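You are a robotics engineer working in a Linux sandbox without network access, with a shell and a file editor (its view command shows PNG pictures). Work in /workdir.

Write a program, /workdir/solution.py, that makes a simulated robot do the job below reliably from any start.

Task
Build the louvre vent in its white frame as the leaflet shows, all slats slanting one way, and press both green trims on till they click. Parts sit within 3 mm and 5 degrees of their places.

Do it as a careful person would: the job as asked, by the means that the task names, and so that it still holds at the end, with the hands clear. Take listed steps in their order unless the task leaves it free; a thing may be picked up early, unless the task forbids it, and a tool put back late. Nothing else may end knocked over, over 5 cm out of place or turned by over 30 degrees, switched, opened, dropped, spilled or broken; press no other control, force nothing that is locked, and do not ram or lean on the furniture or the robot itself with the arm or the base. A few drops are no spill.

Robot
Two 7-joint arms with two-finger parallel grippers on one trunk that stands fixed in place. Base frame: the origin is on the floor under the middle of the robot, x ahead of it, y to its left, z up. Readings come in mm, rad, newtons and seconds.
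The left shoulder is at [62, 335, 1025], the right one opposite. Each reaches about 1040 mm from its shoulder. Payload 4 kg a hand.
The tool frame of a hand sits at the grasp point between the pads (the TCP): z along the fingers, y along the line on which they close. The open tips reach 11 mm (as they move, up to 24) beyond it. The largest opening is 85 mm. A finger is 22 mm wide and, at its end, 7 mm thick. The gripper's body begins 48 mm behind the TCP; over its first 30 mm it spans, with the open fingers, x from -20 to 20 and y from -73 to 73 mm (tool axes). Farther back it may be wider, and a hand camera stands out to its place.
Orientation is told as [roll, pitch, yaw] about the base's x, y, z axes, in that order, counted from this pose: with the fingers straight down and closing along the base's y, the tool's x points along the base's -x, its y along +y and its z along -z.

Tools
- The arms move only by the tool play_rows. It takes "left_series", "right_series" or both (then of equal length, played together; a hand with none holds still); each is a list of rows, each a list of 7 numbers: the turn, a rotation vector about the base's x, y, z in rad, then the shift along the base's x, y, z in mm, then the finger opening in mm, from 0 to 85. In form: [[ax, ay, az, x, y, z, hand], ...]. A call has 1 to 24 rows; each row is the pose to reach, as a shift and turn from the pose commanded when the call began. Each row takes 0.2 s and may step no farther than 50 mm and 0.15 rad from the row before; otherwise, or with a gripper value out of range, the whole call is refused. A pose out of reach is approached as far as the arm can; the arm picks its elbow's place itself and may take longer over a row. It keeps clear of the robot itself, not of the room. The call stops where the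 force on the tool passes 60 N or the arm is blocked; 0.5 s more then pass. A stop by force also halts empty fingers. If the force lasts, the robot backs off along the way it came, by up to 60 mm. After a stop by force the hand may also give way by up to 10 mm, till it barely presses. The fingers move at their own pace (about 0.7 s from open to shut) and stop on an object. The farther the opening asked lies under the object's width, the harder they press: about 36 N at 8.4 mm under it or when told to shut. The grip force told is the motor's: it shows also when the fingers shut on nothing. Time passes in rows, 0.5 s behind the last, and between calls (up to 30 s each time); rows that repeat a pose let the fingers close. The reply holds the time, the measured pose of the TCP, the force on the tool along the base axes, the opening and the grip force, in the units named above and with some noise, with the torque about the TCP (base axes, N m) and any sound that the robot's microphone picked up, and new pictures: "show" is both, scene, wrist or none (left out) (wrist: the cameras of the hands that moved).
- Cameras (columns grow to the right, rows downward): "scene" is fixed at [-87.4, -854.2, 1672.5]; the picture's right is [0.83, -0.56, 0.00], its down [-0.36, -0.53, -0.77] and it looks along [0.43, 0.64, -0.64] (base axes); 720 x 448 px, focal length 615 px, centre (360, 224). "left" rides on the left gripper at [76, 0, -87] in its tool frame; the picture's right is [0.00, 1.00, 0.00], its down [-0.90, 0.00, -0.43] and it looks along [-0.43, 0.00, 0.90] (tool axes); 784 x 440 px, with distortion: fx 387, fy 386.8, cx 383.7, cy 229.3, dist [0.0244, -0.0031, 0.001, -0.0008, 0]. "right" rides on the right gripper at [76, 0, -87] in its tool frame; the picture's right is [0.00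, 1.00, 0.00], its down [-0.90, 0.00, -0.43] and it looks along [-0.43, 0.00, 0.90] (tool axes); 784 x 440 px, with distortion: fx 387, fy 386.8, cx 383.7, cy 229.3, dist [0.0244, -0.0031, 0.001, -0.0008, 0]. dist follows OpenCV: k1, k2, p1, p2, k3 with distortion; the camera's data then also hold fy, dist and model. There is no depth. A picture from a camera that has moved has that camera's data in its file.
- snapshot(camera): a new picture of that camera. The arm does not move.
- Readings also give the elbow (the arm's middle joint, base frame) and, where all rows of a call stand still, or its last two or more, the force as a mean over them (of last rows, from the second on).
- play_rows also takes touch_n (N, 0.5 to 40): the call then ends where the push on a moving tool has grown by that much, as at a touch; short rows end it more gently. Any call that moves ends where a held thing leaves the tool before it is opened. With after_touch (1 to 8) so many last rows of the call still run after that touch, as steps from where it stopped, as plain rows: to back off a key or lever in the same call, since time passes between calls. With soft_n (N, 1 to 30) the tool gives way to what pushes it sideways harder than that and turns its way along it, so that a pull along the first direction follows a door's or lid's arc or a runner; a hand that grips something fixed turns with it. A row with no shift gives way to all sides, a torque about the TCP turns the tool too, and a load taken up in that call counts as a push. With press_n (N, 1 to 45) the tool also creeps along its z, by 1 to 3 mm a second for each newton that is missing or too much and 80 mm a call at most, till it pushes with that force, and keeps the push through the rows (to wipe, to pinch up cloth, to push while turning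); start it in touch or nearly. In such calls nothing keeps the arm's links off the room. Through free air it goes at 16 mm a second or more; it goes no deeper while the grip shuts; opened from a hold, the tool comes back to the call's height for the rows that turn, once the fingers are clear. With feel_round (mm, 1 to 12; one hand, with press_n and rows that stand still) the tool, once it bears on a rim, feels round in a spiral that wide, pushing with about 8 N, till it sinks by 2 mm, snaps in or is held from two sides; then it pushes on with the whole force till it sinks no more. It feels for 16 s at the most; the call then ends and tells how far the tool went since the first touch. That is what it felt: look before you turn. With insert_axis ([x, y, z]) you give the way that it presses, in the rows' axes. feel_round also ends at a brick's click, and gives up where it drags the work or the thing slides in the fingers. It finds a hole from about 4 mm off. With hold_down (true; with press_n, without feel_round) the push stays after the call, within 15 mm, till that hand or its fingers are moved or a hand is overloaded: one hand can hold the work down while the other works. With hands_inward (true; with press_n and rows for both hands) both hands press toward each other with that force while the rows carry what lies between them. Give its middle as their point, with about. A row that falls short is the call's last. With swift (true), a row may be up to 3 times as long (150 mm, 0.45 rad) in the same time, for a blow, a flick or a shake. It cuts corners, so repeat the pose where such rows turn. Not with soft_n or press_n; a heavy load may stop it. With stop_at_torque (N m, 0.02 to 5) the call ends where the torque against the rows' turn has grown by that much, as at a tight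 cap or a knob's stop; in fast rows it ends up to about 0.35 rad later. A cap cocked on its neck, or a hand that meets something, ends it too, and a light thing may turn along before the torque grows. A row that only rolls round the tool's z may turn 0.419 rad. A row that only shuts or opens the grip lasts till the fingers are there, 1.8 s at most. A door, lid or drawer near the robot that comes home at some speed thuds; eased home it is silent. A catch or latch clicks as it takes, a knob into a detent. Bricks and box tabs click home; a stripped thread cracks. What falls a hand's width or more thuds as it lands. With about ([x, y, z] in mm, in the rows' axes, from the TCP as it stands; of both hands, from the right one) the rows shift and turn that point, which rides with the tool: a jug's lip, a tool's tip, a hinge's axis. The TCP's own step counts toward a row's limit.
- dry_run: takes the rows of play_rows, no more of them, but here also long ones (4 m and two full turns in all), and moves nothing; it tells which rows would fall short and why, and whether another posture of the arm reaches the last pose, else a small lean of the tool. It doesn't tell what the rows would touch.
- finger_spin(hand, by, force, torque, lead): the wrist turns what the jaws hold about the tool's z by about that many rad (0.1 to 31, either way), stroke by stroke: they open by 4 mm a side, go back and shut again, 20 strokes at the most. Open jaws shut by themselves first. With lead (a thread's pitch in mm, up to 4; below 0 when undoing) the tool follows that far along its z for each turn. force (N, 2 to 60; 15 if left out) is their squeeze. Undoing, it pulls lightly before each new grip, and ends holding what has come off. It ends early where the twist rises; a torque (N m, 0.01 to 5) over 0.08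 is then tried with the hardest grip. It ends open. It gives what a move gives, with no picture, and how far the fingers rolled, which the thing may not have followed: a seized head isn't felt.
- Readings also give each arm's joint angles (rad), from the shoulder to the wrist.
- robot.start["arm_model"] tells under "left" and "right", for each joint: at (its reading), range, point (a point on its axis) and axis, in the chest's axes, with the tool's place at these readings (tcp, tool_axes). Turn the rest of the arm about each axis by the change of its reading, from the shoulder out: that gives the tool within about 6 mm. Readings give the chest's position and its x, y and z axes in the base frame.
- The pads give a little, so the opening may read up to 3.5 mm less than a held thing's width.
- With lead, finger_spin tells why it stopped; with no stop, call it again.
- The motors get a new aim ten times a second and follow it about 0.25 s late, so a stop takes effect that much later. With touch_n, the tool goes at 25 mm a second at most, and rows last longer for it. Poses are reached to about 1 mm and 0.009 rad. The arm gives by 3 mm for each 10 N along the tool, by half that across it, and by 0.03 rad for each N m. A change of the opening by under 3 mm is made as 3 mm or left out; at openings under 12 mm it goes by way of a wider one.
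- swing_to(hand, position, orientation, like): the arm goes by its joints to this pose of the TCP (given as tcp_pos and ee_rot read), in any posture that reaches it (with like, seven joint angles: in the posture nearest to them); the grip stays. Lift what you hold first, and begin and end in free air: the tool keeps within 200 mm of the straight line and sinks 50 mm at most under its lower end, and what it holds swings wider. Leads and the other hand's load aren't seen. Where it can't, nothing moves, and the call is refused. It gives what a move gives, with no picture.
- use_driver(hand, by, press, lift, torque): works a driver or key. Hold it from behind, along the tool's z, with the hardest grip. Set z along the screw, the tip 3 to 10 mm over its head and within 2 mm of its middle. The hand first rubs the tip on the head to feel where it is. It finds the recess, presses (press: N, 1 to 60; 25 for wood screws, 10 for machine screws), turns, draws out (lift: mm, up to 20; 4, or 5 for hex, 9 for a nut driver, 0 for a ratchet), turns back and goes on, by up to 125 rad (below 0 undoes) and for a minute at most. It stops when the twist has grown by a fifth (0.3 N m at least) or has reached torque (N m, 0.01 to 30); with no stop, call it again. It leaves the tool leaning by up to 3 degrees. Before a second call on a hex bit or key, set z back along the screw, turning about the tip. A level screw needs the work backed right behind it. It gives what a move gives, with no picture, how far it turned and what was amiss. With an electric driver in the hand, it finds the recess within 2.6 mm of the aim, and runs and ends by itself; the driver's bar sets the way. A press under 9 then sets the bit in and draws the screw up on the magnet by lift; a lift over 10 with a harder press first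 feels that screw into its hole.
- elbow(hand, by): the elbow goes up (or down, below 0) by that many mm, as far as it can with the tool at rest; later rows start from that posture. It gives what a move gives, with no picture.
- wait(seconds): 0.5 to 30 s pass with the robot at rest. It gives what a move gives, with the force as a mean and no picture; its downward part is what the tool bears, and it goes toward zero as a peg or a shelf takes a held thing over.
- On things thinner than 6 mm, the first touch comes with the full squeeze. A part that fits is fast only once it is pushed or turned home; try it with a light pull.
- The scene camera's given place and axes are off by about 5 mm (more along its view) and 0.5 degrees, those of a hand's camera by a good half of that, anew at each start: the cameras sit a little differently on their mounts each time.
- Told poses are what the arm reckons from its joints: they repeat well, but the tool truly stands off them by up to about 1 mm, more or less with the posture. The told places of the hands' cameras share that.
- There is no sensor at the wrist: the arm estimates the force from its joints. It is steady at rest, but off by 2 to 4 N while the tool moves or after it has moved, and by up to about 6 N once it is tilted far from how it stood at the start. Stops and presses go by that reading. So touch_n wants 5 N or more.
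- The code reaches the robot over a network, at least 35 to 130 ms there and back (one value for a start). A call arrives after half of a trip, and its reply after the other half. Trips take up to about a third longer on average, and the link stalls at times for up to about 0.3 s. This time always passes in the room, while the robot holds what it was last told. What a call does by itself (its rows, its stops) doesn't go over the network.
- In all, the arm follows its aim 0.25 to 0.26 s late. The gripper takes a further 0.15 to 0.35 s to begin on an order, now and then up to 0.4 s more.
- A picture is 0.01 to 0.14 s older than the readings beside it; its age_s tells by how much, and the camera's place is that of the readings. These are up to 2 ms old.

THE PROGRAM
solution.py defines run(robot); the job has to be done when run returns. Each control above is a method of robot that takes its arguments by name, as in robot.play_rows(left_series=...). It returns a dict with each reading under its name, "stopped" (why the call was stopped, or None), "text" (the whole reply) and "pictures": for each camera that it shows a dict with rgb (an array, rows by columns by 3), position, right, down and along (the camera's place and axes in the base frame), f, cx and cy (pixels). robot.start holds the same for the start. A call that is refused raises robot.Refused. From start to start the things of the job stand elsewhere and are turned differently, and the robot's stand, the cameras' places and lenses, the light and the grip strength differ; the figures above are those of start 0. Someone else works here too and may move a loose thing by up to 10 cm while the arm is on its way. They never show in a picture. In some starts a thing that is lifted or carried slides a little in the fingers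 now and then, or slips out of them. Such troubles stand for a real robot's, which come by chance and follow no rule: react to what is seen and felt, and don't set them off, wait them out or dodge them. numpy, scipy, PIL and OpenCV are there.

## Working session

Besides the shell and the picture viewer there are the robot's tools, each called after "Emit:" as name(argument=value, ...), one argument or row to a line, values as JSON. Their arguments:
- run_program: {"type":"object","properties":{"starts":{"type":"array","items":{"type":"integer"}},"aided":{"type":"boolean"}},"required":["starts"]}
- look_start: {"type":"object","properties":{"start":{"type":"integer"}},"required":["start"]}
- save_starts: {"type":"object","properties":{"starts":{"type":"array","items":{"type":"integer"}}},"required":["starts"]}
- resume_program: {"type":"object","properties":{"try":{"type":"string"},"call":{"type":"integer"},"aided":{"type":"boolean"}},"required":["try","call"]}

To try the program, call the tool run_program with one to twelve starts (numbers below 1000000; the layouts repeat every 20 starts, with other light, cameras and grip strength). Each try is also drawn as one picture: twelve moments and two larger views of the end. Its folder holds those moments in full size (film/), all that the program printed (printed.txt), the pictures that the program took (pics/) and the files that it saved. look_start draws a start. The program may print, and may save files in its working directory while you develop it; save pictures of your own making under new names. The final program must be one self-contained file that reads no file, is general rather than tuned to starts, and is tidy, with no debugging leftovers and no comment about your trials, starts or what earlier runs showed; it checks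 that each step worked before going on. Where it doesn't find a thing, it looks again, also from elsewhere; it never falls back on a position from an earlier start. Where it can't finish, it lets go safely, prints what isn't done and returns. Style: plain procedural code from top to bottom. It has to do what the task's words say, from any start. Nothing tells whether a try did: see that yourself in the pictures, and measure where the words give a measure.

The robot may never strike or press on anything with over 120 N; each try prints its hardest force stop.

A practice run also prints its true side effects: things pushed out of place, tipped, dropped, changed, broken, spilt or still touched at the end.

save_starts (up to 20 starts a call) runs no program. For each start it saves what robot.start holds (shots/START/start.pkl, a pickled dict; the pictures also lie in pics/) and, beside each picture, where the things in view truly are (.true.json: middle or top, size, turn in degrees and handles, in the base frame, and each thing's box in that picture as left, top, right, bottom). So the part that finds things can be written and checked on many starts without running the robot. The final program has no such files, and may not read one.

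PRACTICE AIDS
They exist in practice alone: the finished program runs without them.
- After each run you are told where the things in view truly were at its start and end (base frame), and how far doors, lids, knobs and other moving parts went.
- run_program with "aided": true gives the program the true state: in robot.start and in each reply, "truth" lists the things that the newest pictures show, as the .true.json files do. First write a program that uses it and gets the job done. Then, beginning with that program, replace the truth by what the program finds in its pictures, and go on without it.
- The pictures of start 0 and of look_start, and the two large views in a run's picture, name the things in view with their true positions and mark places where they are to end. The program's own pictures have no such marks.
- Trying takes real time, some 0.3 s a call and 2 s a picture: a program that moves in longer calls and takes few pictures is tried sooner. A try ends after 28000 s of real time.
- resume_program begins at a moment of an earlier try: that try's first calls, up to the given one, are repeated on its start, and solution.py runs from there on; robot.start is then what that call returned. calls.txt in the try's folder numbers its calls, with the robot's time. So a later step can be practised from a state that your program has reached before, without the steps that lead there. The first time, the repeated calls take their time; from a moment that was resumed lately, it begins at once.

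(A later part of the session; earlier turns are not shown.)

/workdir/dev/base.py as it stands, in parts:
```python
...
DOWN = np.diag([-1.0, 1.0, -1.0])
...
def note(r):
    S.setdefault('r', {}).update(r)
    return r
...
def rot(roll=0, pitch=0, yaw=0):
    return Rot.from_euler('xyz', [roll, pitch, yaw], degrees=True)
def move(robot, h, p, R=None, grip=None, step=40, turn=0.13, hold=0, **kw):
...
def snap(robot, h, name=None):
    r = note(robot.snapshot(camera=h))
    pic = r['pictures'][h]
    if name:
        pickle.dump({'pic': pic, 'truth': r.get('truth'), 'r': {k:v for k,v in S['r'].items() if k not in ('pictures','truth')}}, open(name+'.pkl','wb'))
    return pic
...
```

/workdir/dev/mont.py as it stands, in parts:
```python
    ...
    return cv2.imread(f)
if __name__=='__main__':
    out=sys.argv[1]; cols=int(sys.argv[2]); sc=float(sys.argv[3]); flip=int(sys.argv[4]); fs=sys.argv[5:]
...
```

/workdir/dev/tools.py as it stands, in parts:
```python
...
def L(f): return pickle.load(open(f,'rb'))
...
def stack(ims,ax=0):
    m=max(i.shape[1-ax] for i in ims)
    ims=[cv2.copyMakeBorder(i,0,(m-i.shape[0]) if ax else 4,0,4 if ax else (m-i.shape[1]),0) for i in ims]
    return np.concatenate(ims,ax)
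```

View /workdir/m0.png

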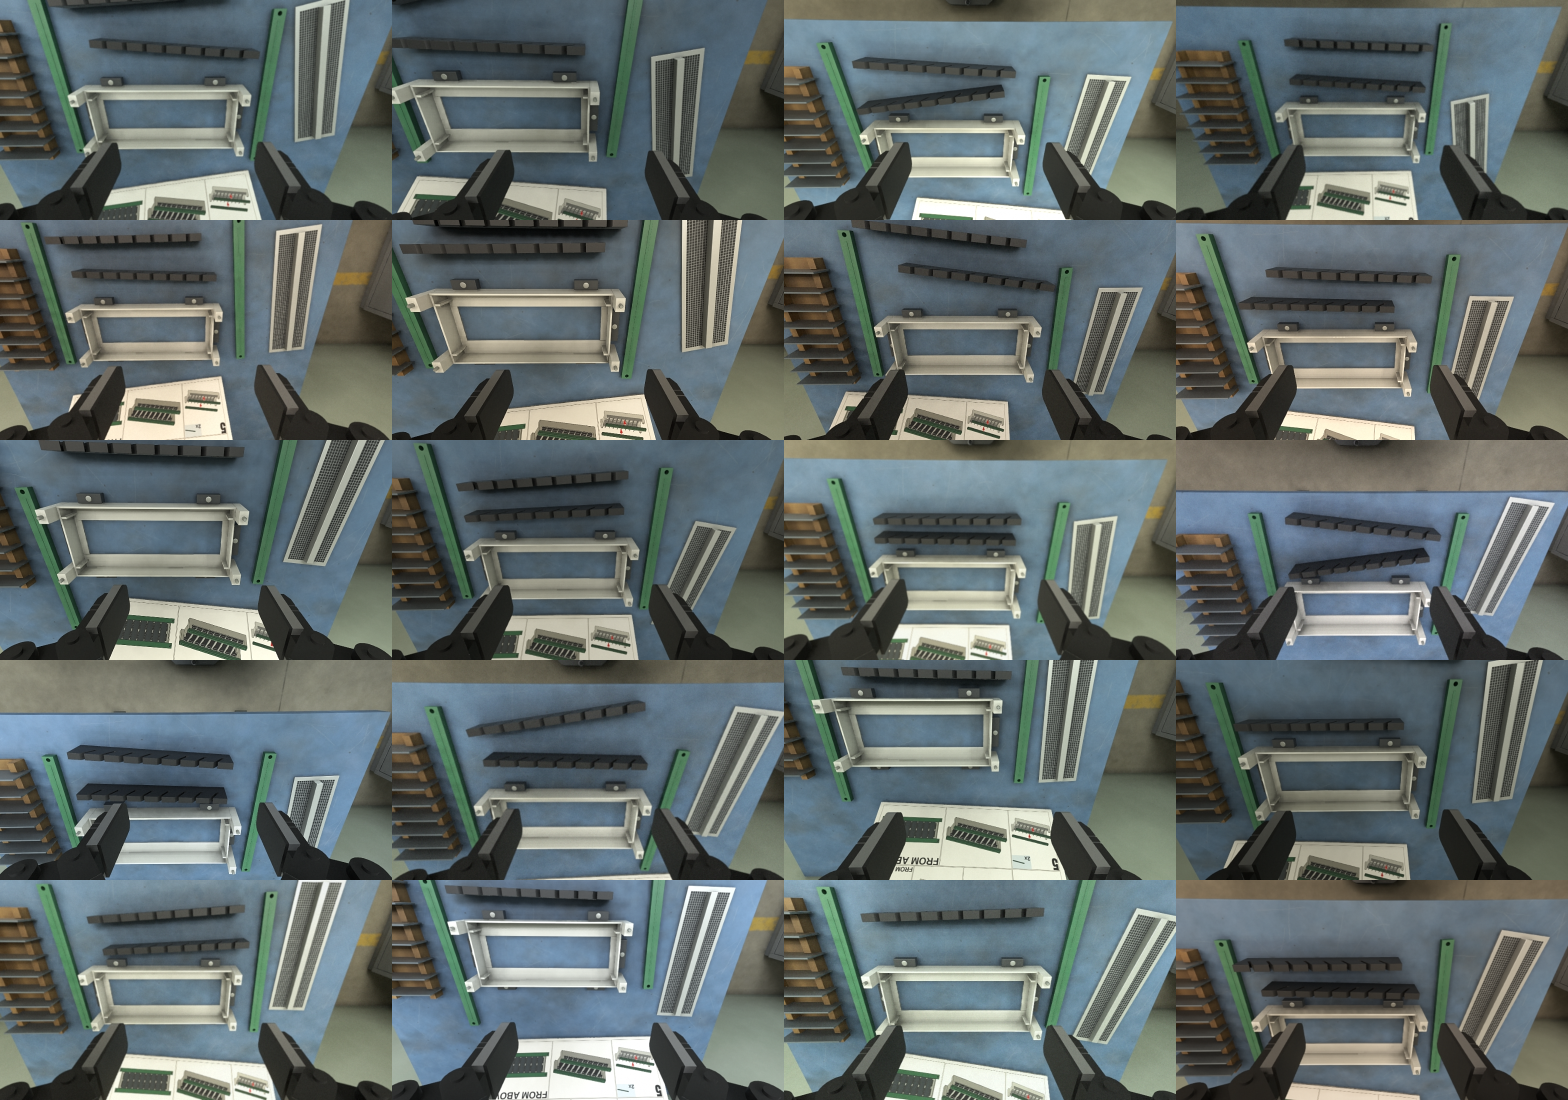

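```bash
cd /workdir; cat > t.py <<'EOF'
import sys,glob; sys.path.insert(0,'dev')
from tools import *
from scipy.spatial.transform import Rotation as Rot
np.set_printoptions(precision=4,suppress=True,linewidth=200)
for f in sorted(glob.glob('runs/004_start0/*.pkl')):
    d=L(f); p=d['pic']; r=d['r']; h='right' if '/r_' in f else 'left'
    T=Rot.from_euler('xyz',r[h+'_ee_rot']).as_matrix()@np.diag([-1,1,-1])
    print(f[16:],T.T@(p['position']-r[h+'_tcp_pos']),p['position']-r[h+'_tcp_pos']-T@[76,0,-87],T.T@p['along'],T.T@p['right'],r[h+'_ee_rot'])
EOF
python3 t.py; cat /workdir/runs/004_start0/pics/001*.json
```

```text
f_front.pkl [ 76.6716   1.9932 -86.2933] [-0.4671  1.9923 -0.8579] [-0.431   0.0004  0.9023] [-0.0023  1.     -0.0016] [0.0, -0.265, 0.002]
f_l.pkl [ 76.3896   1.0863 -85.6876] [-0.8114  1.0751 -1.1136] [-0.4343  0.0054  0.9008] [ 0.0026  1.     -0.0047] [-0.011, 0.346, -0.004]
f_l2.pkl [ 75.1339   0.4932 -86.3266] [-0.4903  0.8636 -0.6787] [-0.4321 -0.0047  0.9018] [-0.0021  1.      0.0042] [-0.002, 0.005, 1.569]
f_l3.pkl [ 75.3076   1.1082 -85.6384] [-0.1914  1.4934 -1.1378] [-0.4313 -0.0001  0.9022] [0.0036 1.     0.0018] [0.0, -0.26, 0.871]
f_r.pkl [ 76.1053   1.7334 -86.28  ] [-0.3342  1.7343 -0.6439] [-0.4329  0.001   0.9014] [ 0.0021  1.     -0.0001] [-0.002, 0.349, -0.007]
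f_r2.pkl [ 77.6919   0.895  -86.1265] [-0.6669  1.8894 -0.642 ] [-0.4315  0.0028  0.9023] [ 0.0012  1.     -0.0025] [-0.075, 0.168, -0.806]
f_r3.pkl [ 77.8633   0.9909 -86.407 ] [ 0.0461  1.9227 -1.052 ] [-0.4295  0.0009  0.9031] [ 0.0021  1.     -0.    ] [0.007, -0.264, -1.051]
f_top.pkl [ 76.5709   1.7117 -86.2568] [-0.7756  1.7109 -0.5288] [-0.432   0.0002  0.9018] [0.0008 1.     0.0002] [0.002, 0.312, 0.003]
h_obl.pkl [ 76.7839   1.7723 -86.1606] [-0.4435  1.774  -1.0567] [-0.4322  0.0002  0.9018] [-0.0019  1.     -0.0012] [0.002, -0.356, 0.0]
h_obl2.pkl [ 76.8275   1.1882 -86.191 ] [-0.4093  1.189  -1.0816] [-0.4331  0.0029  0.9014] [ 0.0007  1.     -0.003 ] [0.0, -0.433, -0.002]
h_obl3.pkl [ 76.8451   2.0735 -86.8821] [-0.7225  2.0724 -0.4589] [-0.4341 -0.0037  0.901 ] [-0.0005  1.      0.0038] [0.003, -0.437, 0.002]
h_top.pkl [ 76.7299   1.4872 -85.4952] [-1.2117  1.4854 -1.1552] [-0.4358  0.0007  0.9001] [0.0034 1.     0.0009] [-0.002, 0.359, -0.001]
r_end.pkl [ 74.9297  -0.2894 -87.2044] [ 0.9822 -0.2914  0.4707] [-0.4336  0.0026  0.9011] [-0.0004  1.     -0.0032] [0.0, -0.258, -0.002]
r_obl.pkl [ 76.3249   1.0746 -87.9031] [0.9184 0.4588 1.0109] [-0.4295  0.0037  0.9031] [ 0.0018  0.9999 -0.0033] [0.054, 0.258, -1.175]
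r_top.pkl [ 76.6732   1.837  -87.5594] [1.4811 1.128  0.8214] [-0.431   0.0027  0.9024] [ 0.0027  1.     -0.0017] [0.058, 0.272, -1.175]
s_end.pkl [ 76.8512   1.2531 -85.9645] [-0.4442  1.2499 -1.268 ] [-0.4324  0.0041  0.9017] [ 0.0031  1.     -0.0031] [-0.004, -0.347, -0.002]
s_obl.pkl [ 75.2163   0.6224 -85.4751] [-0.629   1.2651 -1.1536] [-0.4278 -0.0017  0.9039] [-0.0002  1.      0.0018] [0.0, -0.358, 1.576]
s_top.pkl [ 74.9746   0.0997 -86.3881] [-0.0995  0.7527 -0.927 ] [-0.436  -0.0017  0.8999] [-0.0001  1.      0.002 ] [0.002, 0.351, 1.569]
t_end.pkl [ 75.4004   0.8155 -85.991 ] [ 0.0741  1.1176 -0.8878] [-0.429   0.0007  0.9033] [0.0022 1.     0.0002] [-0.003, -0.18, 0.693]
t_top.pkl [ 74.6949   1.1974 -87.0378] [-1.206   1.232  -0.4079] [-0.4317 -0.0059  0.902 ] [-0.0043  1.      0.0045] [0.007, 0.353, 1.578]cat: '/workdir/runs/004_start0/pics/001*.json': No such file or directory
```

```bash
cd /workdir; cat > t.py <<'EOF'
import sys,glob; sys.path.insert(0,'dev')
from tools import *
ims=[]
for f in ('runs/004_start0/s_obl.pkl','runs/004_start0/f_top.pkl'):
    p=L(f)['pic']; im=p['rgb'][270:440,90:290,::-1]; ims.append(im)
for s in (2,11):
    p=L(f'shots/{s}/start.pkl')['pictures']['right']; ims.append(p['rgb'][270:440,90:290,::-1])
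ims=[cv2.resize((255*(i/255.)**0.5).astype(np.uint8),None,fx=3.5,fy=3.5,interpolation=cv2.INTER_CUBIC) for i in ims]
cv2.imwrite('m0.png',stack([stack(ims[:2],1),stack(ims[2:],1)]))
EOF
python3 t.py
```

```text
(no output)
```

View /workdir/m0.png

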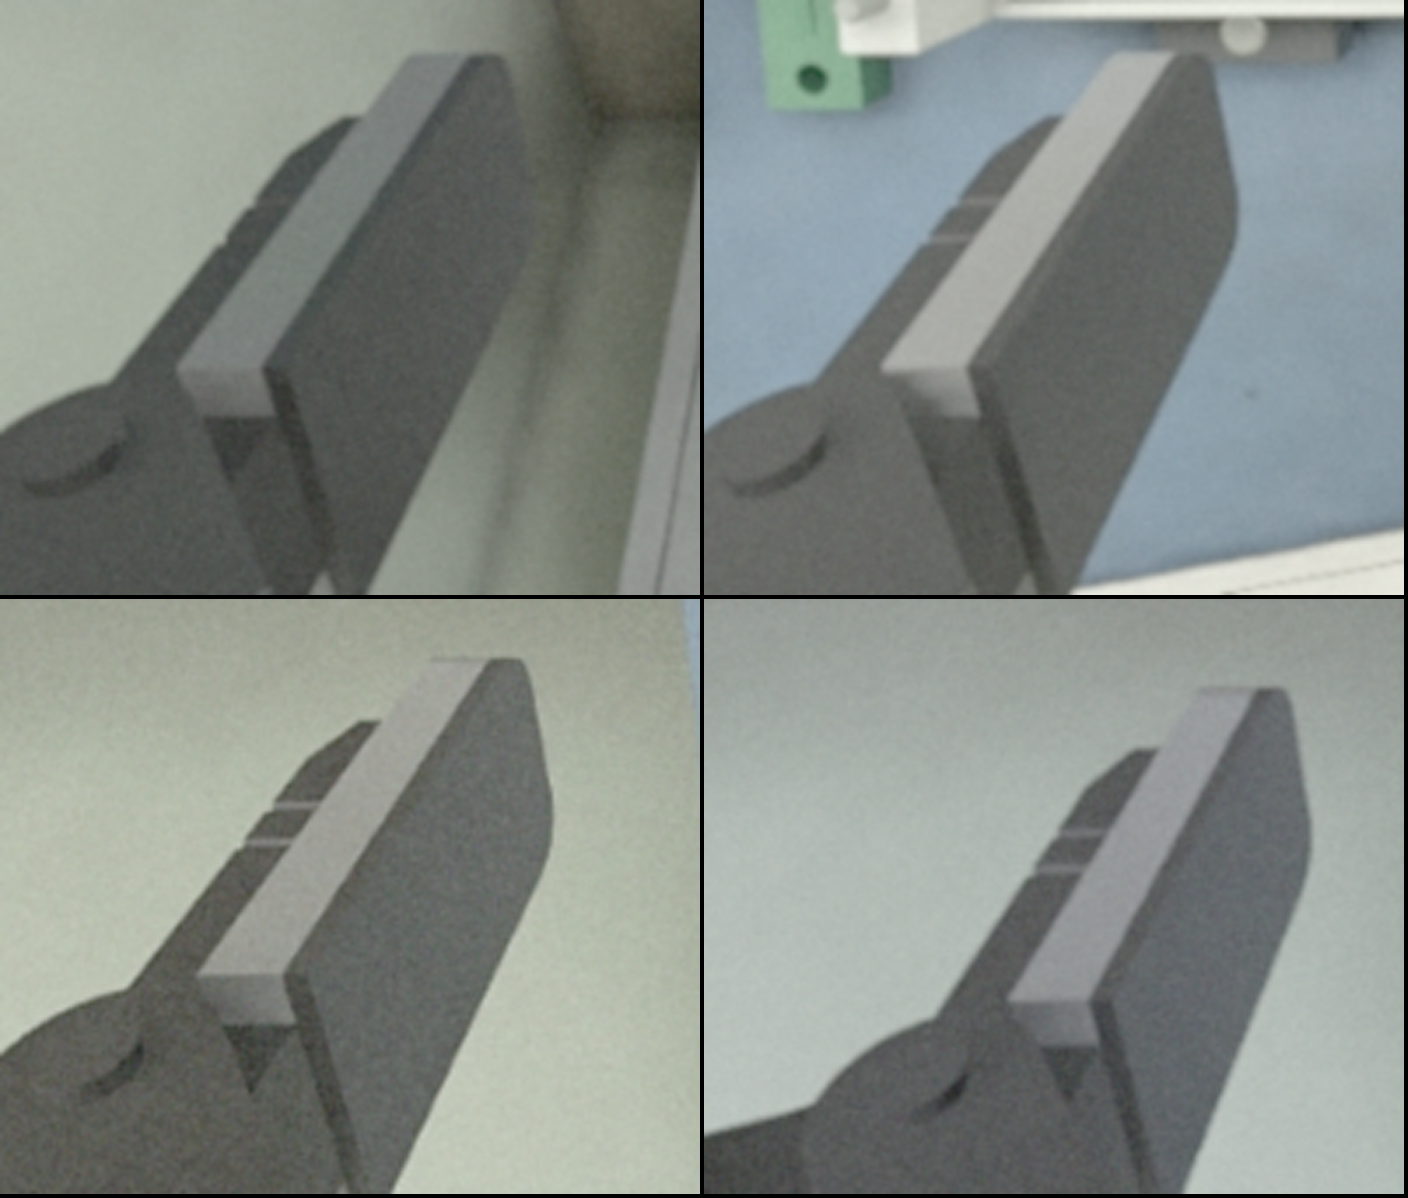

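```bash
cd /workdir; cat > dev/vis.py <<'EOF'
import itertools
import cv2
import numpy as np
from scipy.spatial.transform import Rotation

def pose_of(p=(0, 0, 0), roll=0.0, pitch=0.0, yaw=0.0):
    T = np.eye(4)
    T[:3, :3] = Rotation.from_euler("xyz", [roll, pitch, yaw], degrees=True).as_matrix()
    T[:3, 3] = p
    return T
def nudge(d):
    T = np.eye(4)
    T[:3, :3] = Rotation.from_rotvec(np.radians(d[3:])).as_matrix()
    T[:3, 3] = d[:3]
    return T
def gap(A, B):
    D = inv(A) @ B
    return np.r_[D[:3, 3], np.degrees(Rotation.from_matrix(D[:3, :3]).as_rotvec())]
inv = np.linalg.inv
def put(T, P):
    return np.asarray(P, float) @ T[:3, :3].T + T[:3, 3]
def box_edges(lo, hi):
    c = [np.array(p, float) for p in itertools.product(*zip(lo, hi))]
    return [(c[i], c[i | b]) for i in range(8) for b in (1, 2, 4) if not i & b]
def loop(pts):
    return list(zip(pts, pts[1:] + pts[:1]))
def mirrored(segs, axes=(0, 1)):
    for a in axes:
        m = np.ones(3); m[a] = -1
        segs = segs + [(np.array(p) * m, np.array(q) * m) for p, q in segs]
    return segs
def model_of(segs, boxes, step=3.0, counts=None):
    pts, dirs, ns = [], [], []
    for i,(p, q) in enumerate(segs):
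        p, q = np.array(p, float), np.array(q, float)
        length = np.linalg.norm(q - p)
        n = counts[i] if counts else max(1, int(length / step))
        ns.append(n)
        pts += [p + (q - p) * (k + 0.5) / n for k in range(n)]
        dirs += [(q - p) / length] * n
    boxes = np.array([[np.minimum(a, b), np.maximum(a, b)] for a, b in boxes], float).reshape(-1,2,3)
    return dict(pts=np.array(pts), dirs=np.array(dirs), boxes=boxes, counts=ns, seg=np.repeat(np.arange(len(ns)),ns))
def view_of(pic):
    T = np.eye(4)
    T[:3, :3] = Rotation.from_matrix(np.array([pic["right"], pic["down"], pic["along"]]).T).as_matrix()
    T[:3, 3] = pic["position"]
    return dict(T=T, told=T.copy(), img=cv2.GaussianBlur(pic["rgb"].astype(np.float32), (0, 0), 0.6),
                f=np.array([pic["f"], pic.get("fy", pic["f"])]), c=np.array([pic["cx"], pic["cy"]]),
                dist=np.array(pic.get("dist", np.zeros(5))))
def pixels(view, C):
    z = np.maximum(C[..., 2], 1.0)
    x, y = np.clip(C[..., 0] / z, -2, 2), np.clip(C[..., 1] / z, -2, 2)
    k1, k2, p1, p2, k3 = view["dist"]
    r2 = x * x + y * y
    g = 1 + r2 * (k1 + r2 * (k2 + r2 * k3))
    u = x * g + 2 * p1 * x * y + p2 * (r2 + 2 * x * x)
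    v = y * g + p1 * (r2 + 2 * y * y) + 2 * p2 * x * y
    return np.stack([u, v], -1) * view["f"] + view["c"]
def hidden(eye, P, boxes, margin):
    d = eye - P
    d[np.abs(d) < 1e-9] = 1e-9
    a = (boxes[:, None, 0] - margin - P) / d
    b = (boxes[:, None, 1] + margin - P) / d
    near, far = np.minimum(a, b).max(-1), np.maximum(a, b).min(-1)
    return ((near < far) & (far > 0) & (near < 1)).any(0)
def profiles(view, model, T, reach, others=()):
    M = inv(view["T"]) @ T
    P, D = model["pts"], model["dirs"]
    C = put(M, P)
    q = pixels(view, C)
    h, w = view["img"].shape[:2]
    ok = (C[:, 2] > 20) & (q > 3).all(1) & (q[:, 0] < w - 4) & (q[:, 1] < h - 4)
    ok &= ~hidden(inv(M)[:3, 3], P, model["boxes"], -0.15)
    for m, To in others:
        ok &= ~hidden(put(inv(To), view["T"][:3, 3]), put(inv(To) @ T, P), m["boxes"], 0.0)
    t = pixels(view, put(M, P + D)) - q
    ok &= np.linalg.norm(t, axis=1) > 0.25 * view["f"][0] / np.maximum(C[:, 2], 1)
    idx = np.flatnonzero(ok)
    P, q, t = P[ok], q[ok], t[ok]
    t /= np.linalg.norm(t, axis=1, keepdims=True)
    n = t[:, ::-1] * [1, -1]
    s = np.arange(-reach - 0.5, reach + 0.75, 0.5)
    if not len(P): return None
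    strip = 0
    for a in (-2, -1, 0, 1, 2):
        g = (q[:, None] + a * t[:, None] + s[None, :, None] * n[:, None]).astype(np.float32)
        strip = strip + cv2.remap(view["img"], g[..., 0], g[..., 1], cv2.INTER_CUBIC, borderMode=cv2.BORDER_REPLICATE) / 5
    grad = np.linalg.norm(strip[:, 2:] - strip[:, :-2], axis=-1)
    return dict(P=P, q=q, n=n, grad=grad, reach=reach, idx=idx, strip=strip)
def peaks(e, at, within):
    g = e["grad"]
    s = np.arange(g.shape[1]) * 0.5 - e["reach"]
    top = np.zeros(g.shape, bool)
    top[:, 1:-1] = (g[:, 1:-1] >= g[:, :-2]) & (g[:, 1:-1] > g[:, 2:])
    merit = np.where(top & (np.abs(s - at[:, None]) <= within), g * np.exp(-((s - at[:, None]) / within) ** 2), 0)
    k = np.clip(merit.argmax(1), 1, g.shape[1] - 2)
    i = np.arange(len(g))
    a, b, c = g[i, k - 1], g[i, k], g[i, k + 1]
    off = s[k] + 0.25 * (a - c) / np.minimum(a - 2 * b + c, -1e-6)
    return np.where(merit[i,k]>0, off, 0), np.where(merit[i, k] > 0, b, 0)
def overlay(view, items, sc=2):
    im = cv2.resize(np.clip(255*(np.clip(view['img'],0,255)/255)**0.7,0,255).astype(np.uint8)[:,:,::-1],None,fx=sc,fy=sc,interpolation=cv2.INTER_CUBIC)
    for m,T in items:
        e=profiles(view,m,T,3)
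        if e is None: continue
        off,g=peaks(e,np.zeros(len(e['q'])),2)
        for q,o,gg in zip(e['q'],off,g):
            col=(0,0,255) if gg<3 else (0,255,0) if abs(o)<0.5 else (0,255,255)
            cv2.circle(im,(int(((q[0]+.5)*sc-.5)*16),int(((q[1]+.5)*sc-.5)*16)),12,col,-1,cv2.LINE_AA,4)
    return im
EOF
cat > dev/ba.py <<'EOF'
import sys,glob; sys.path.insert(0,'dev')
from tools import L,stack
from vis import *
np.set_printoptions(precision=2,suppress=True,linewidth=200)
D0=dict(wz=36,wo=65,wi=62,eo=143,ei=140,px=44,py=157,pz=62,r0=45.5,r1=48.5,ry=132,ox=34,oy=128,fz=4,
 sw=43,sl=138.5,sz=2,bw=6,bl=130,bz=18, tw=10.5,tl=157,tz=13, hw=6,hl=139,hz=44,s0=-111.5,s1=-104.5,sp=32,sa=35,sb=-106.6,sd=23,
 fx=11,fy0=44,fy1=49,fz0=-26,fz1=11,fyp=42.5,fxb=11,fyb=42.5,fz2=11)
def frame(d,counts=None):
    globals().update(d)
    s=[((wo,0,wz),(wo,eo,wz)),((wi,0,wz),(wi,ei,wz)),((0,eo,wz),(px,eo,wz)),((0,ei,wz),(r0,ei,wz)),((r1,ei,wz),(wi,ei,wz)),
       ((r0,ei,wz),(r0,ry,wz)),((r1,ei,wz),(r1,ry,wz)),((r0,ry,wz),(r1,ry,wz)),((ox,0,fz),(ox,oy,fz)),((0,oy,fz),(ox,oy,fz)),
       ((wo,py,0),(wo,py,pz)),((wo,eo,wz),(wo,eo,pz)),((px,py,0),(px,py,pz)),((px,eo,wz),(px,eo,pz)),((wo,0,0),(wo,70,0)),((wo,125,0),(wo,py,0))]
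    s+=loop([(px,eo,pz),(wo,eo,pz),(wo,py,pz),(px,py,pz)])
    b=[((wi,-eo,0),(wo,eo,wz)),((-wo,ei,0),(wo,eo,wz)),((px,eo,0),(wo,py,pz)),((r0,ry,0),(r1,ei,wz)),((ox,-eo,0),(wo,eo,fz)),((-wo,oy,0),(wo,eo,fz))]
    return model_of(mirrored(s),mirrored(b),counts=counts)
def screen(d,counts=None):
    globals().update(d)
    s=[((sw,0,sz),(sw,sl,sz)),((0,sl,sz),(sw,sl,sz)),((bw,0,bz),(bw,bl,bz)),((0,bl,bz),(bw,bl,bz))]
    return model_of(mirrored(s),[((-bw,-bl,0),(bw,bl,bz))],counts=counts)
def trim(d,counts=None):
    globals().update(d)
    return model_of(box_edges((-tw,-tl,0),(tw,tl,tz)),[((-tw,-tl,0),(tw,tl,tz))],counts=counts)
def holder(d,counts=None):
    globals().update(d)
    s=[]; a=-hl; t=np.tan(np.radians(sa))
    for k in range(9):
        b=s0+sp*k if k<8 else hl
        s+=loop([(-hw,-a,hz),(hw,-a,hz),(hw,-b,hz),(-hw,-b,hz)])
        a=s1+sp*k
        if k<8:
            for x in (-hw,hw):
                s+=[((x,-(b-t*2),hz-2),(x,-(b-t*(hz-sd-4)),sd+4)),((x,-(sb+sp*k-t*6),hz-6),(x,-(sb+sp*k-t*(hz-sd-3)),sd+3))]
    s+=[e for e in box_edges((-hw,-hl,0),(hw,hl,hz)) if e[0][2]==0]
    return model_of(s,[((-hw,-hl,0),(hw,hl,hz))],counts=counts)
def pads(d,counts=None):
    globals().update(d)
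    s=[((fx,fy0,fz0+1),(fx,fy0,fz1-1)),((fx,fy1,fz0+1),(fx,fy1,fz1-1)),((fx,fy0+.5,fz0),(fx,fy1-.5,fz0)),((fx,fy0,fz1),(fx,fy1-.5,fz1)),
       ((-fxb,fyb,-20),(-fxb,fyb,7)),((7,fyp,fz2),(-5,fyp,fz2))]
    return model_of(mirrored(s,(1,)),[],step=1,counts=counts)
MOUNT=np.eye(4); a=np.radians(25.5)
MOUNT[:3,:3]=np.array([[0,1,0],[-np.cos(a),0,-np.sin(a)],[-np.sin(a),0,np.cos(a)]]).T; MOUNT[:3,3]=[76,0,-87]
GRIP=model_of([((0,0,0),(1,0,0))],mirrored([((-13,41,-28),(13,52,13)),((-15,44,-50),(15,75,3)),((-20,0,-80),(20,75,-35))],(1,)))
if __name__=='__main__':
    fs=[f for f in sorted(glob.glob('runs/004_start0/*.pkl')) if '/r_' not in f]
    views=[view_of(L(f)['pic']) for f in fs]
    parts=[(frame,pose_of((558,20,740))),(screen,pose_of((484,321,740),yaw=103)),(trim,pose_of((518,222,740),yaw=90)),(trim,pose_of((493,-177,740),yaw=90)),
           (holder,pose_of((345,2,740),yaw=4)),(holder,pose_of((421,49,740),yaw=-4))]
    fixed=['wo','py','sw','hl','fxb','fyp','fx']; fixed=['py','fxb','fyp','fx','sd','bl']
    names=[k for k in D0 if k not in fixed]
    nd=len(names); npar=len(parts); nv=len(views)
    x=np.zeros(nd+6+3*npar+6*nv)
    sd_=np.r_[np.ones(nd)*3,3,3,3,.4,.4,.4,np.tile([.3,.3,.3],npar),np.tile([.4,.4,.4,.05,.05,.05],nv)]
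    sd_[nd+6:nd+9]=.02
    cnt={f:f(D0)['counts'] for f in (frame,screen,trim,holder,pads)}
    def unpack(x):
        d=dict(D0); 
        for k,v in zip(names,x): d[k]+=v
        ms={f:f(d,cnt[f]) for f in cnt}
        M=nudge(x[nd:nd+6])
        Ts=[T@nudge([p[0],p[1],0,0,0,p[2]]) for (f,T),p in zip(parts,x[nd+6:nd+6+3*npar].reshape(-1,3))]
        tools=[v['told']@inv(MOUNT)@nudge(p) for v,p in zip(views,x[nd+6+3*npar:].reshape(-1,6))]
        return d,ms,M,Ts,tools
    for it,within in enumerate([12,10,8,6,5,4,3,2,2,1.5,1.5]):
        d,ms,M,Ts,tools=unpack(x); obs=[]
        for i,v in enumerate(views):
            v['T']=tools[i]@MOUNT@M
            for j in range(npar+(it>=4)):
                f=parts[j][0] if j<npar else pads; T=Ts[j] if j<npar else tools[i]
                oth=[(ms[parts[k][0]],Ts[k]) for k in range(npar) if k!=j]+[(GRIP,tools[i])] if j<npar else []
                e=profiles(v,ms[f],T,13,oth)
                if e is None: continue
                off,g=peaks(e,np.zeros(len(e['q'])),within if j<npar else min(3*within,5) if it<9 else 2)
                obs.append((i,j,f,e,off,g/(g+8)*(g>3)))
        def res(x):
            d,ms,M,Ts,tools=unpack(x); r=[]
            for i,j,f,e,off,w in obs:
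                T=Ts[j] if j<npar else tools[i]
                r.append(((pixels(views[i],put(inv(tools[i]@MOUNT@M)@T,ms[f]['pts'][e['idx']]))-e['q'])*e['n']).sum(1)-off)
            return np.concatenate(r)
        r0_=res(x); w0=np.concatenate([o[5] for o in obs]); vi=np.concatenate([np.full(len(o[5]),o[0]) for o in obs])
        ng=nd+6+3*npar
        J=np.zeros((len(r0_),len(x)))
        for k in range(ng):
            y=x.copy(); y[k]+=.01; J[:,k]=(res(y)-r0_)/.01
        for k in range(6):
            y=x.copy(); y[ng+k::6]+=.01; J[np.arange(len(r0_)),ng+6*vi+k]=(res(y)-r0_)/.01
        sd=sd_.copy()
        if it<4: sd[:nd]=.01
        dx=np.zeros(len(x))
        for _ in range(8):
            r=r0_+J@dx; w=w0/(1+(r/(within/4))**2)/1.0
            dx=np.linalg.solve(J.T@(J*w[:,None])+np.diag(1/sd**2),-J.T@(w*r0_)-x/sd**2)
        x+=dx
        print(it,np.median(np.abs(r[w0>.5])),x[nd:nd+6])
    d,ms,M,Ts,tools=unpack(x)
    print({k:round(float(v),2) for k,v in d.items()})
    print(x[nd+6:ng].reshape(-1,3)); 
    for f,p in zip(fs,x[ng:].reshape(-1,6)): print(f[16:],p)
    import pickle; pickle.dump((d,M,Ts,[(f,t@MOUNT@M) for f,t in zip(fs,tools)]),open('dev/ba.pkl','wb'))
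    ims=[]
    for n in ('f_l2','t_end'):
        i=[k for k,f in enumerate(fs) if n+'.' in f][0]
        ims.append(overlay(views[i],[(ms[f],T) for (f,_),T in zip(parts,Ts)]+[(ms[pads],tools[i])]))
    cv2.imwrite('m0.png',stack(ims))
EOF
time python3 dev/ba.py
```

```text
0 0.81071329700287 [ 1.61  2.22 -1.44  0.03 -0.03  0.3 ]
1 0.5680307932305192 [ 1.53  2.53 -1.63  0.06  0.01  0.34]
2 0.5061431345021269 [ 1.58  2.66 -1.68  0.09  0.    0.34]
3 0.4520828670735659 [ 1.68  2.68 -1.69  0.08 -0.02  0.34]
4 0.14654917290811564 [ 2.83  2.25 -1.34  0.02 -0.02  0.28]
5 0.13003882999408423 [ 2.84  2.21 -1.33  0.02 -0.01  0.3 ]
6 0.12664209087824463 [ 2.85  2.17 -1.29  0.01 -0.01  0.3 ]
7 0.12529159267396245 [ 2.86  2.14 -1.25 -0.   -0.01  0.3 ]
8 0.12492226618908758 [ 2.87  2.13 -1.24 -0.   -0.02  0.3 ]
9 0.12521211374652672 [ 2.89  2.14 -1.27 -0.   -0.03  0.3 ]
10 0.1236662139549223 [ 2.89  2.13 -1.26 -0.   -0.03  0.3 ]
{'wz': 35.47, 'wo': 65.12, 'wi': 62.13, 'eo': 143.21, 'ei': 140.14, 'px': 44.09, 'py': 157.0, 'pz': 62.07, 'r0': 44.54, 'r1': 48.05, 'ry': 132.05, 'ox': 33.96, 'oy': 128.07, 'fz': 2.2, 'sw': 43.0, 'sl': 138.68, 'sz': 3.16, 'bw': 6.0, 'bl': 130.0, 'bz': 17.13, 'tw': 10.4, 'tl': 157.12, 'tz': 11.34, 'hw': 5.98, 'hl': 139.04, 'hz': 43.31, 's0': -112.21, 's1': -104.95, 'sp': 32.0, 'sa': 32.38, 'sb': -107.52, 'sd': 23.0, 'fx': 11.0, 'fy0': 44.15, 'fy1': 49.3, 'fz0': -25.79, 'fz1': 12.29, 'fyp': 42.5, 'fxb': 11.0, 'fyb': 42.74, 'fz2': 10.07}
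[[-0.01  0.05 -0.  ]
 [ 0.43 -0.6  -0.46]
 [ 0.2  -0.1  -0.  ]
 [-0.48 -0.06 -0.05]
 [-0.35  0.63 -0.24]
 [-0.13  0.    0.19]]
f_front.pkl [-0.25 -1.67 -0.16  0.07 -0.02  0.  ]
f_l.pkl [-0.3  -1.56  0.02 -0.01 -0.01  0.02]
f_l2.pkl [ 1.09  0.05 -0.17 -0.08 -0.02  0.04]
f_l3.pkl [ 0.73 -0.98 -0.34 -0.04  0.01  0.02]
f_r.pkl [-0.14 -1.31  0.01 -0.01  0.01 -0.  ]
f_r2.pkl [-1.58 -0.95 -0.48  0.02 -0.08  0.02]
f_r3.pkl [-1.9  -0.87  0.13  0.04 -0.08 -0.  ]
f_top.pkl [-0.42 -1.36 -0.18  0.01 -0.01  0.01]
h_obl.pkl [-0.27 -1.05  0.16  0.09 -0.   -0.02]
h_obl2.pkl [-0.16 -1.27  0.26  0.08  0.01 -0.01]
h_obl3.pkl [-0.08 -1.29 -0.    0.07  0.02 -0.01]
h_top.pkl [-0.05 -1.06  0.03  0.03  0.01  0.02]
s_end.pkl [-0.18 -1.31  0.1   0.04  0.03 -0.03]
s_obl.pkl [ 1.    0.18 -0.43 -0.04  0.03  0.02]
s_top.pkl [ 1.07  0.29  0.44 -0.05  0.03 -0.01]
t_end.pkl [ 0.53 -0.98  0.14 -0.01  0.02  0.  ]
t_top.pkl [ 1.09  0.29  0.44 -0.07  0.02  0.02]
real	0m20.911s
user	0m23.074s
sys	0m0.327s
```

View /workdir/m0.png

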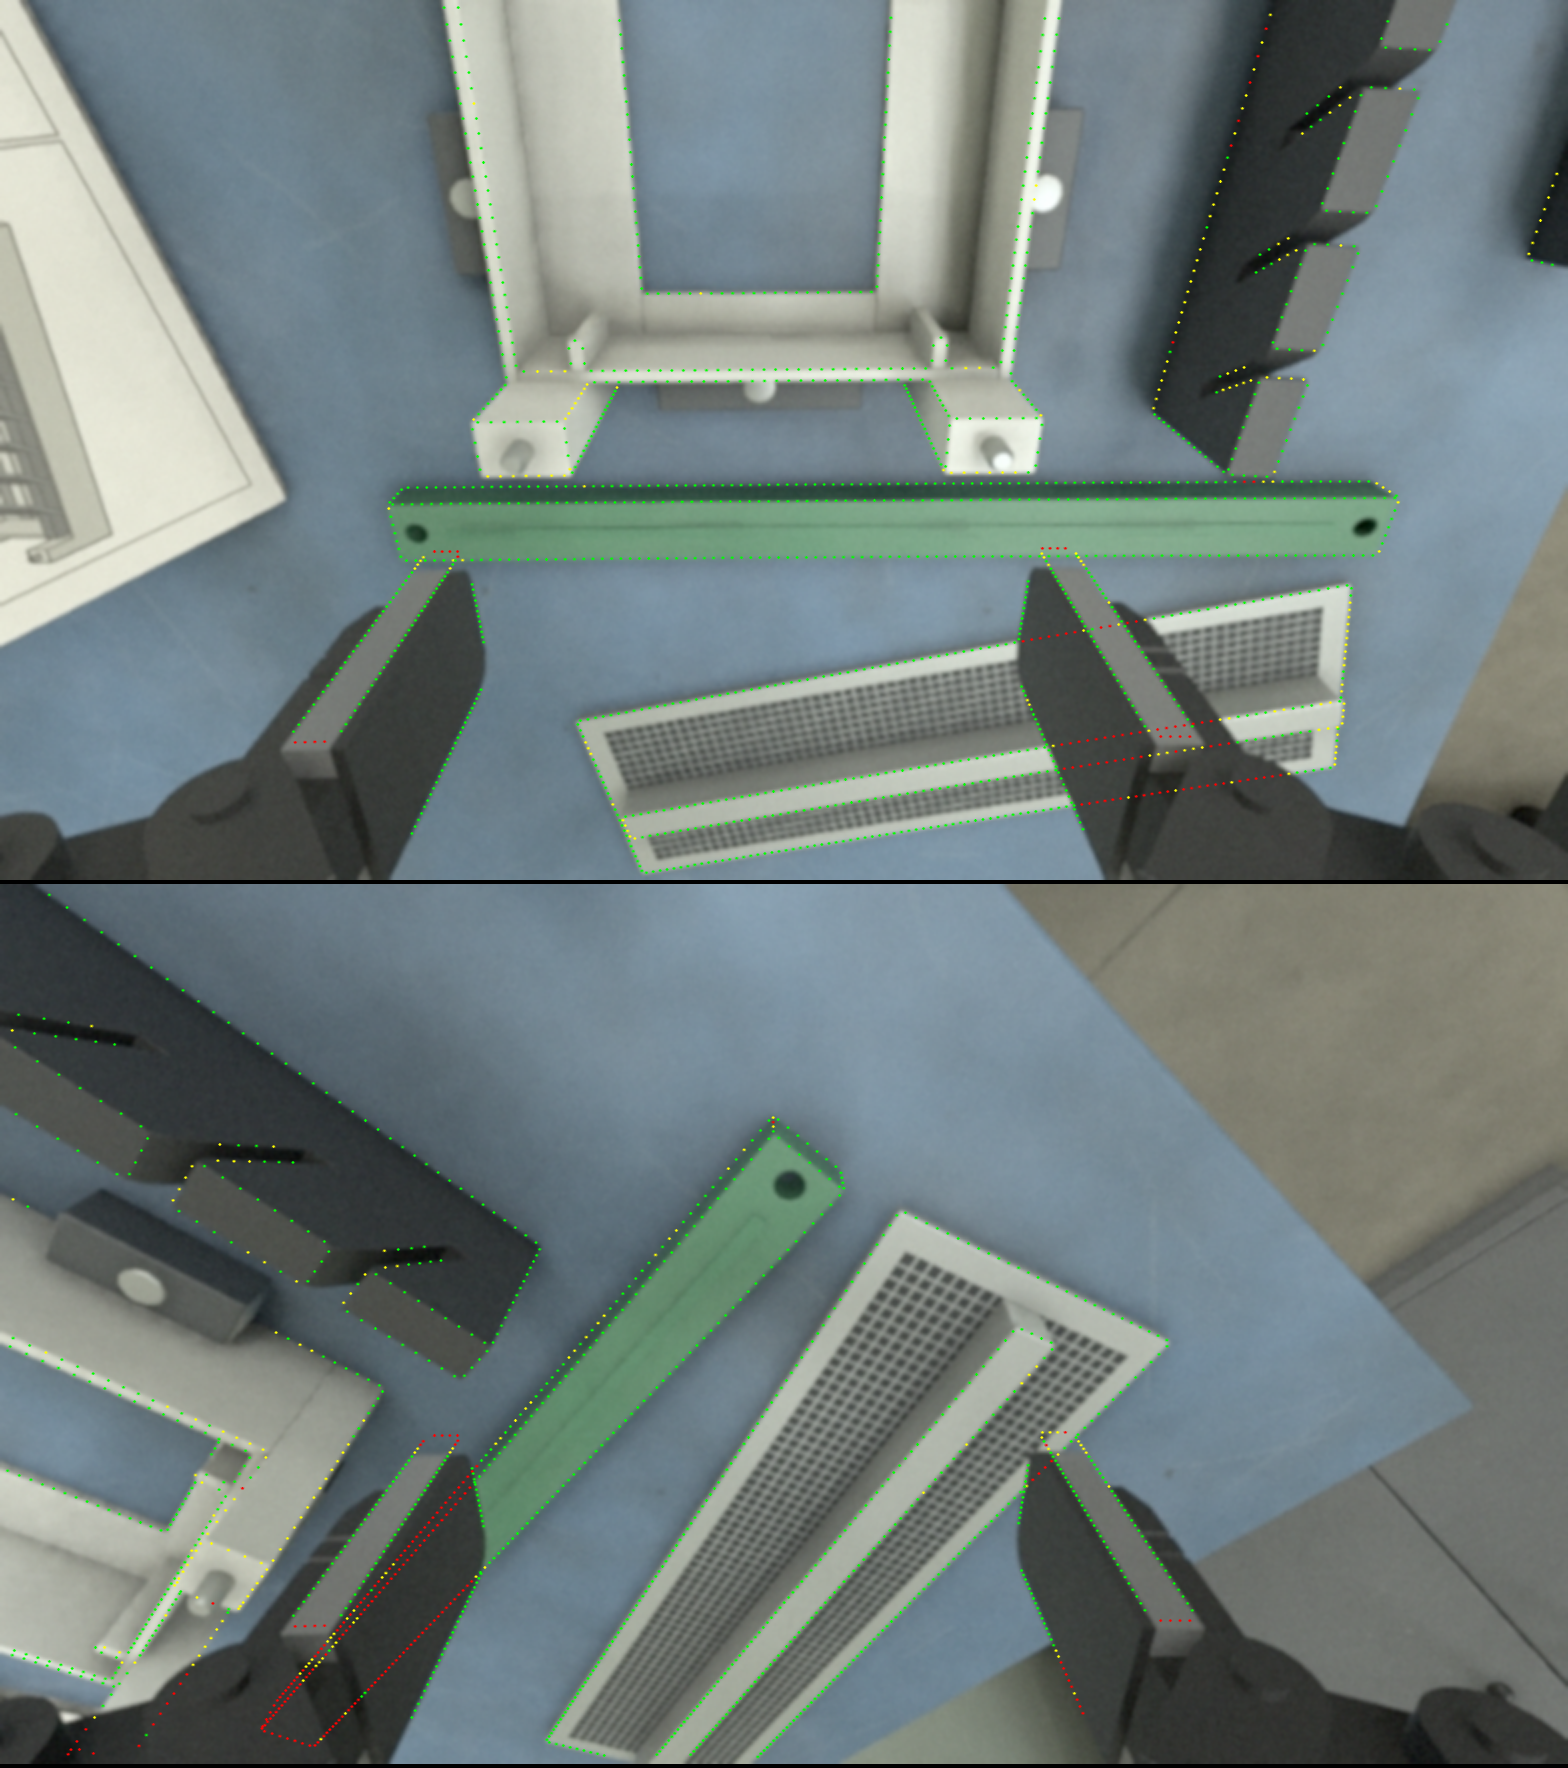

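```bash
cd /workdir; cat dev/base.py > solution.py; cat >> solution.py <<'EOF'
import time
def run(robot):
    note(robot.start)
    np.set_printoptions(precision=2,suppress=True,linewidth=200)
    a=np.radians(25.5)
    MR=np.array([[0,1,0],[-np.cos(a),0,-np.sin(a)],[-np.sin(a),0,np.cos(a)]]).T
    def show(tag,r,h):
        s=tag+' t=%s'%r.get('t')
        if h+'_tcp_pos' in r: s+=' %s %s F%s'%(r[h+'_tcp_pos'],r[h+'_ee_rot'],r[h+'_force'])
        if r.get('pictures'):
            p=r['pictures'][h]; R=np.array([p['right'],p['down'],p['along']]).T@MR.T
            s+=' cam %s %s age %s'%(p['position']-R@[76,0,-87],Rot.from_matrix(R@DOWN).as_euler('xyz',degrees=True),p['age_s'])
        print(s)
    h='left'
    move(robot,'right',[400,-450,1050],rot(0,0,90))
    r=move(robot,h,[500,100,950],rot(0,0,90),show='wrist'); show('big',r,h)
    for i in range(3):
        r=note(robot.play_rows(left_series=[[0,0,0,0,0,0,85]],show='wrist')); show('still',r,h)
    for d in ([0,0,0,0.5,0,0],[0,0,0,0,0.3,0],[0,0,0.002,0,0,0],[0.003,0,0,0,0,0],[0,0,0,0,0,-30],[0,0,0,0,0,30],[0,0,0,-1,-1,0]):
        r=note(robot.play_rows(left_series=[d+[85]],show='wrist')); show(str(d),r,h)
        r=note(robot.play_rows(left_series=[[0,0,0,0,0,0,85]],show='wrist')); show('   still',r,h)
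    for g in (40,20,12,3,0):
        r=note(robot.play_rows(left_series=[[0,0,0,0,0,0,g]],show='wrist')); print(g,r['t'],r['left_finger_gap'],r['left_gripper_force'])
        snap(robot,h,'g%d'%g)
    print(r['text'])
    print(robot.dry_run(left_series=[[0,0,0,400,0,0,85]]))
EOF
```

```text
(no output)
```

Emit:
run_program(
  starts=[0],
)

```text
start 0: the program ran to its end; ended at 26 s after 30 calls; force stops 0; side effects: none; picture: runs/005_start0/film.png
truly, at the start (base frame, mm): insect screen middle [484.0, 321.0, 749.0], turned 13.0 degrees; slat holder middle [345.0, 2.0, 762.0], turned -86.0 degrees; slat holder middle [421.0, 49.0, 762.0], turned -94.0 degrees; louvre slat middle [399.0, -282.0, 769.0], turned 0.0 degrees; louvre slat middle [433.0, -282.0, 769.0], turned 0.0 degrees; louvre slat middle [467.0, -282.0, 769.0], turned 0.0 degrees; louvre slat middle [501.0, -282.0, 769.0], turned 0.0 degrees; louvre slat middle [535.0, -282.0, 769.0], turned 0.0 degrees; louvre slat middle [569.0, -282.0, 769.0], turned 0.0 degrees; louvre slat middle [603.0, -282.0, 769.0], turned 0.0 degrees; louvre slat middle [637.0, -282.0, 769.0], turned 0.0 degrees; cover trim middle [518.0, 222.0, 746.0], turned 0.0 degrees; cover trim middle [493.0, -177.0, 746.0], turned 0.0 degrees; louvre frame middle [558.0, 20.0, 775.0], turned -90.0 degrees; louvre leaflet middle [843.0, 24.0, 873.0], turned -80.0 degrees
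truly, at the end (base frame, mm): insect screen middle [484.0, 321.0, 749.0], turned 13.0 degrees; slat holder middle [345.0, 2.0, 762.0], turned -86.0 degrees; slat holder middle [421.0, 49.0, 762.0], turned -94.0 degrees; louvre slat middle [399.0, -282.0, 769.0], turned 0.0 degrees; louvre slat middle [433.0, -282.0, 769.0], turned 0.0 degrees; louvre slat middle [467.0, -282.0, 769.0], turned 0.0 degrees; louvre slat middle [501.0, -282.0, 769.0], turned 0.0 degrees; louvre slat middle [535.0, -282.0, 769.0], turned 0.0 degrees; louvre slat middle [569.0, -282.0, 769.0], turned 0.0 degrees; louvre slat middle [603.0, -282.0, 769.0], turned 0.0 degrees; louvre slat middle [637.0, -282.0, 769.0], turned 0.0 degrees; cover trim middle [518.0, 222.0, 746.0], turned 0.0 degrees; cover trim middle [493.0, -177.0, 746.0], turned 0.0 degrees; louvre frame middle [558.0, 20.0, 775.0], turned -90.0 degrees; louvre leaflet middle [843.0, 24.0, 873.0], turned -80.0 degrees
.569] F[0.1, -1.5, 0.7] cam [500.45 101.5  948.8 ] [ 0.12 -0.   89.9 ] age 0.047
[0.003, 0, 0, 0, 0, 0] t=14.1 [500.4, 100.2, 949.7] [0.0, -0.007, 1.567] F[-0.7, -0.3, 1.2] cam [500.32 101.58 948.8 ] [-0.17 -0.45 89.88] age 0.048
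   still t=14.8 [500.4, 100.2, 949.9] [0.0, -0.007, 1.569] F[-0.8, -0.3, 1.2] cam [500.31 101.56 948.97] [-0.19 -0.43 89.91] age 0.05
[0, 0, 0, 0, 0, -30] t=15.6 [501.2, 100.0, 919.5] [0.0, -0.007, 1.569] F[-0.3, -1.4, 1.4] cam [501.1  101.34 918.77] [-0.14 -0.43 89.93] age 0.052
   still t=16.4 [500.8, 100.2, 919.9] [0.0, -0.007, 1.569] F[-0.3, -1.3, 1.5] cam [500.76 101.51 919.14] [-0.18 -0.41 89.92] age 0.054
[0, 0, 0, 0, 0, 30] t=17.2 [500.1, 100.5, 950.2] [-0.002, -0.007, 1.569] F[-0.1, -1.0, 0.8] cam [499.75 101.91 949.23] [-0.22 -0.4  89.92] age 0.022
   still t=18.0 [500.3, 100.5, 949.8] [0.0, -0.007, 1.569] F[-0.1, -1.1, 1.1] cam [499.98 101.86 948.88] [-0.17 -0.44 89.92] age 0.04
[0, 0, 0, -1, -1, 0] t=18.8 [499.2, 99.0, 949.5] [0.0, -0.007, 1.569] F[-0.4, -0.5, 2.0] cam [498.97 100.16 948.58] [-0.15 -0.44 89.9 ] age 0.039
   still t=19.6 [499.2, 98.9, 949.6] [0.0, -0.007, 1.569] F[-0.2, -0.6, 2.2] cam [498.9  100.16 948.67] [-0.17 -0.43 89.9 ] age 0.04
40 21.1 40.3 0.1
20 22.4 20.3 0.0
12 23.6 12.5 0.0
3 24.8 2.9 0.1
0 26.1 0.0 28.9
t: 26.1
left_tcp_pos: [499.2, 98.9, 949.6]
left_ee_rot: [0.0, -0.007, 1.569]
left_force: [-0.3, -0.5, 2.2]
left_mean force: [-0.17, -0.53, 2.24]
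left_ft_torque: [-0.04, 0.14, 0.16]
left_finger_gap: 0.0
left_gripper_force: 28.9
left_joint angles: [0.494, 0.524, 0.014, 1.473, 0.0, 1.148, 1.091]
left_elbow: [248.1, 235.0, 1388.9]
right_tcp_pos: [400.2, -450.5, 1049.6]
right_ee_rot: [0.0, 0.002, 1.573]
right_force: [0.7, 2.1, -0.1]
right_mean force: [0.67, 2.12, -0.12]
right_ft_torque: [-0.31, 0.09, 0.07]
right_finger_gap: 85.3
right_gripper_force: 0.0
right_joint angles: [0.243, 0.147, 0.684, 1.717, -0.094, 1.311, -1.11]
right_elbow: [124.9, -321.0, 1440.0]
left joints allow a turn about the tool's z of: [2.793, -5.061]
chest position: [-0.0, -0.1, 1024.6]
chest axes: [[1.0, 0.0, 0.0], [0.0, 1.0, 0.0], [0.0, 0.0, 1.0]]
{'stopped': None, 'text': 'left hand would fall short: row 1 (row 1: joint 4 at its end (1 is at the shoulder); short by 181.0 mm and 0.0 rad; no clear posture reaches the last pose from here)', 'left hand would fall short': 'row 1 (row 1: joint 4 at its end (1 is at the shoulder); short by 181.0 mm and 0.0 rad; no clear posture reaches the last pose from here)', 'pictures': {}}
```

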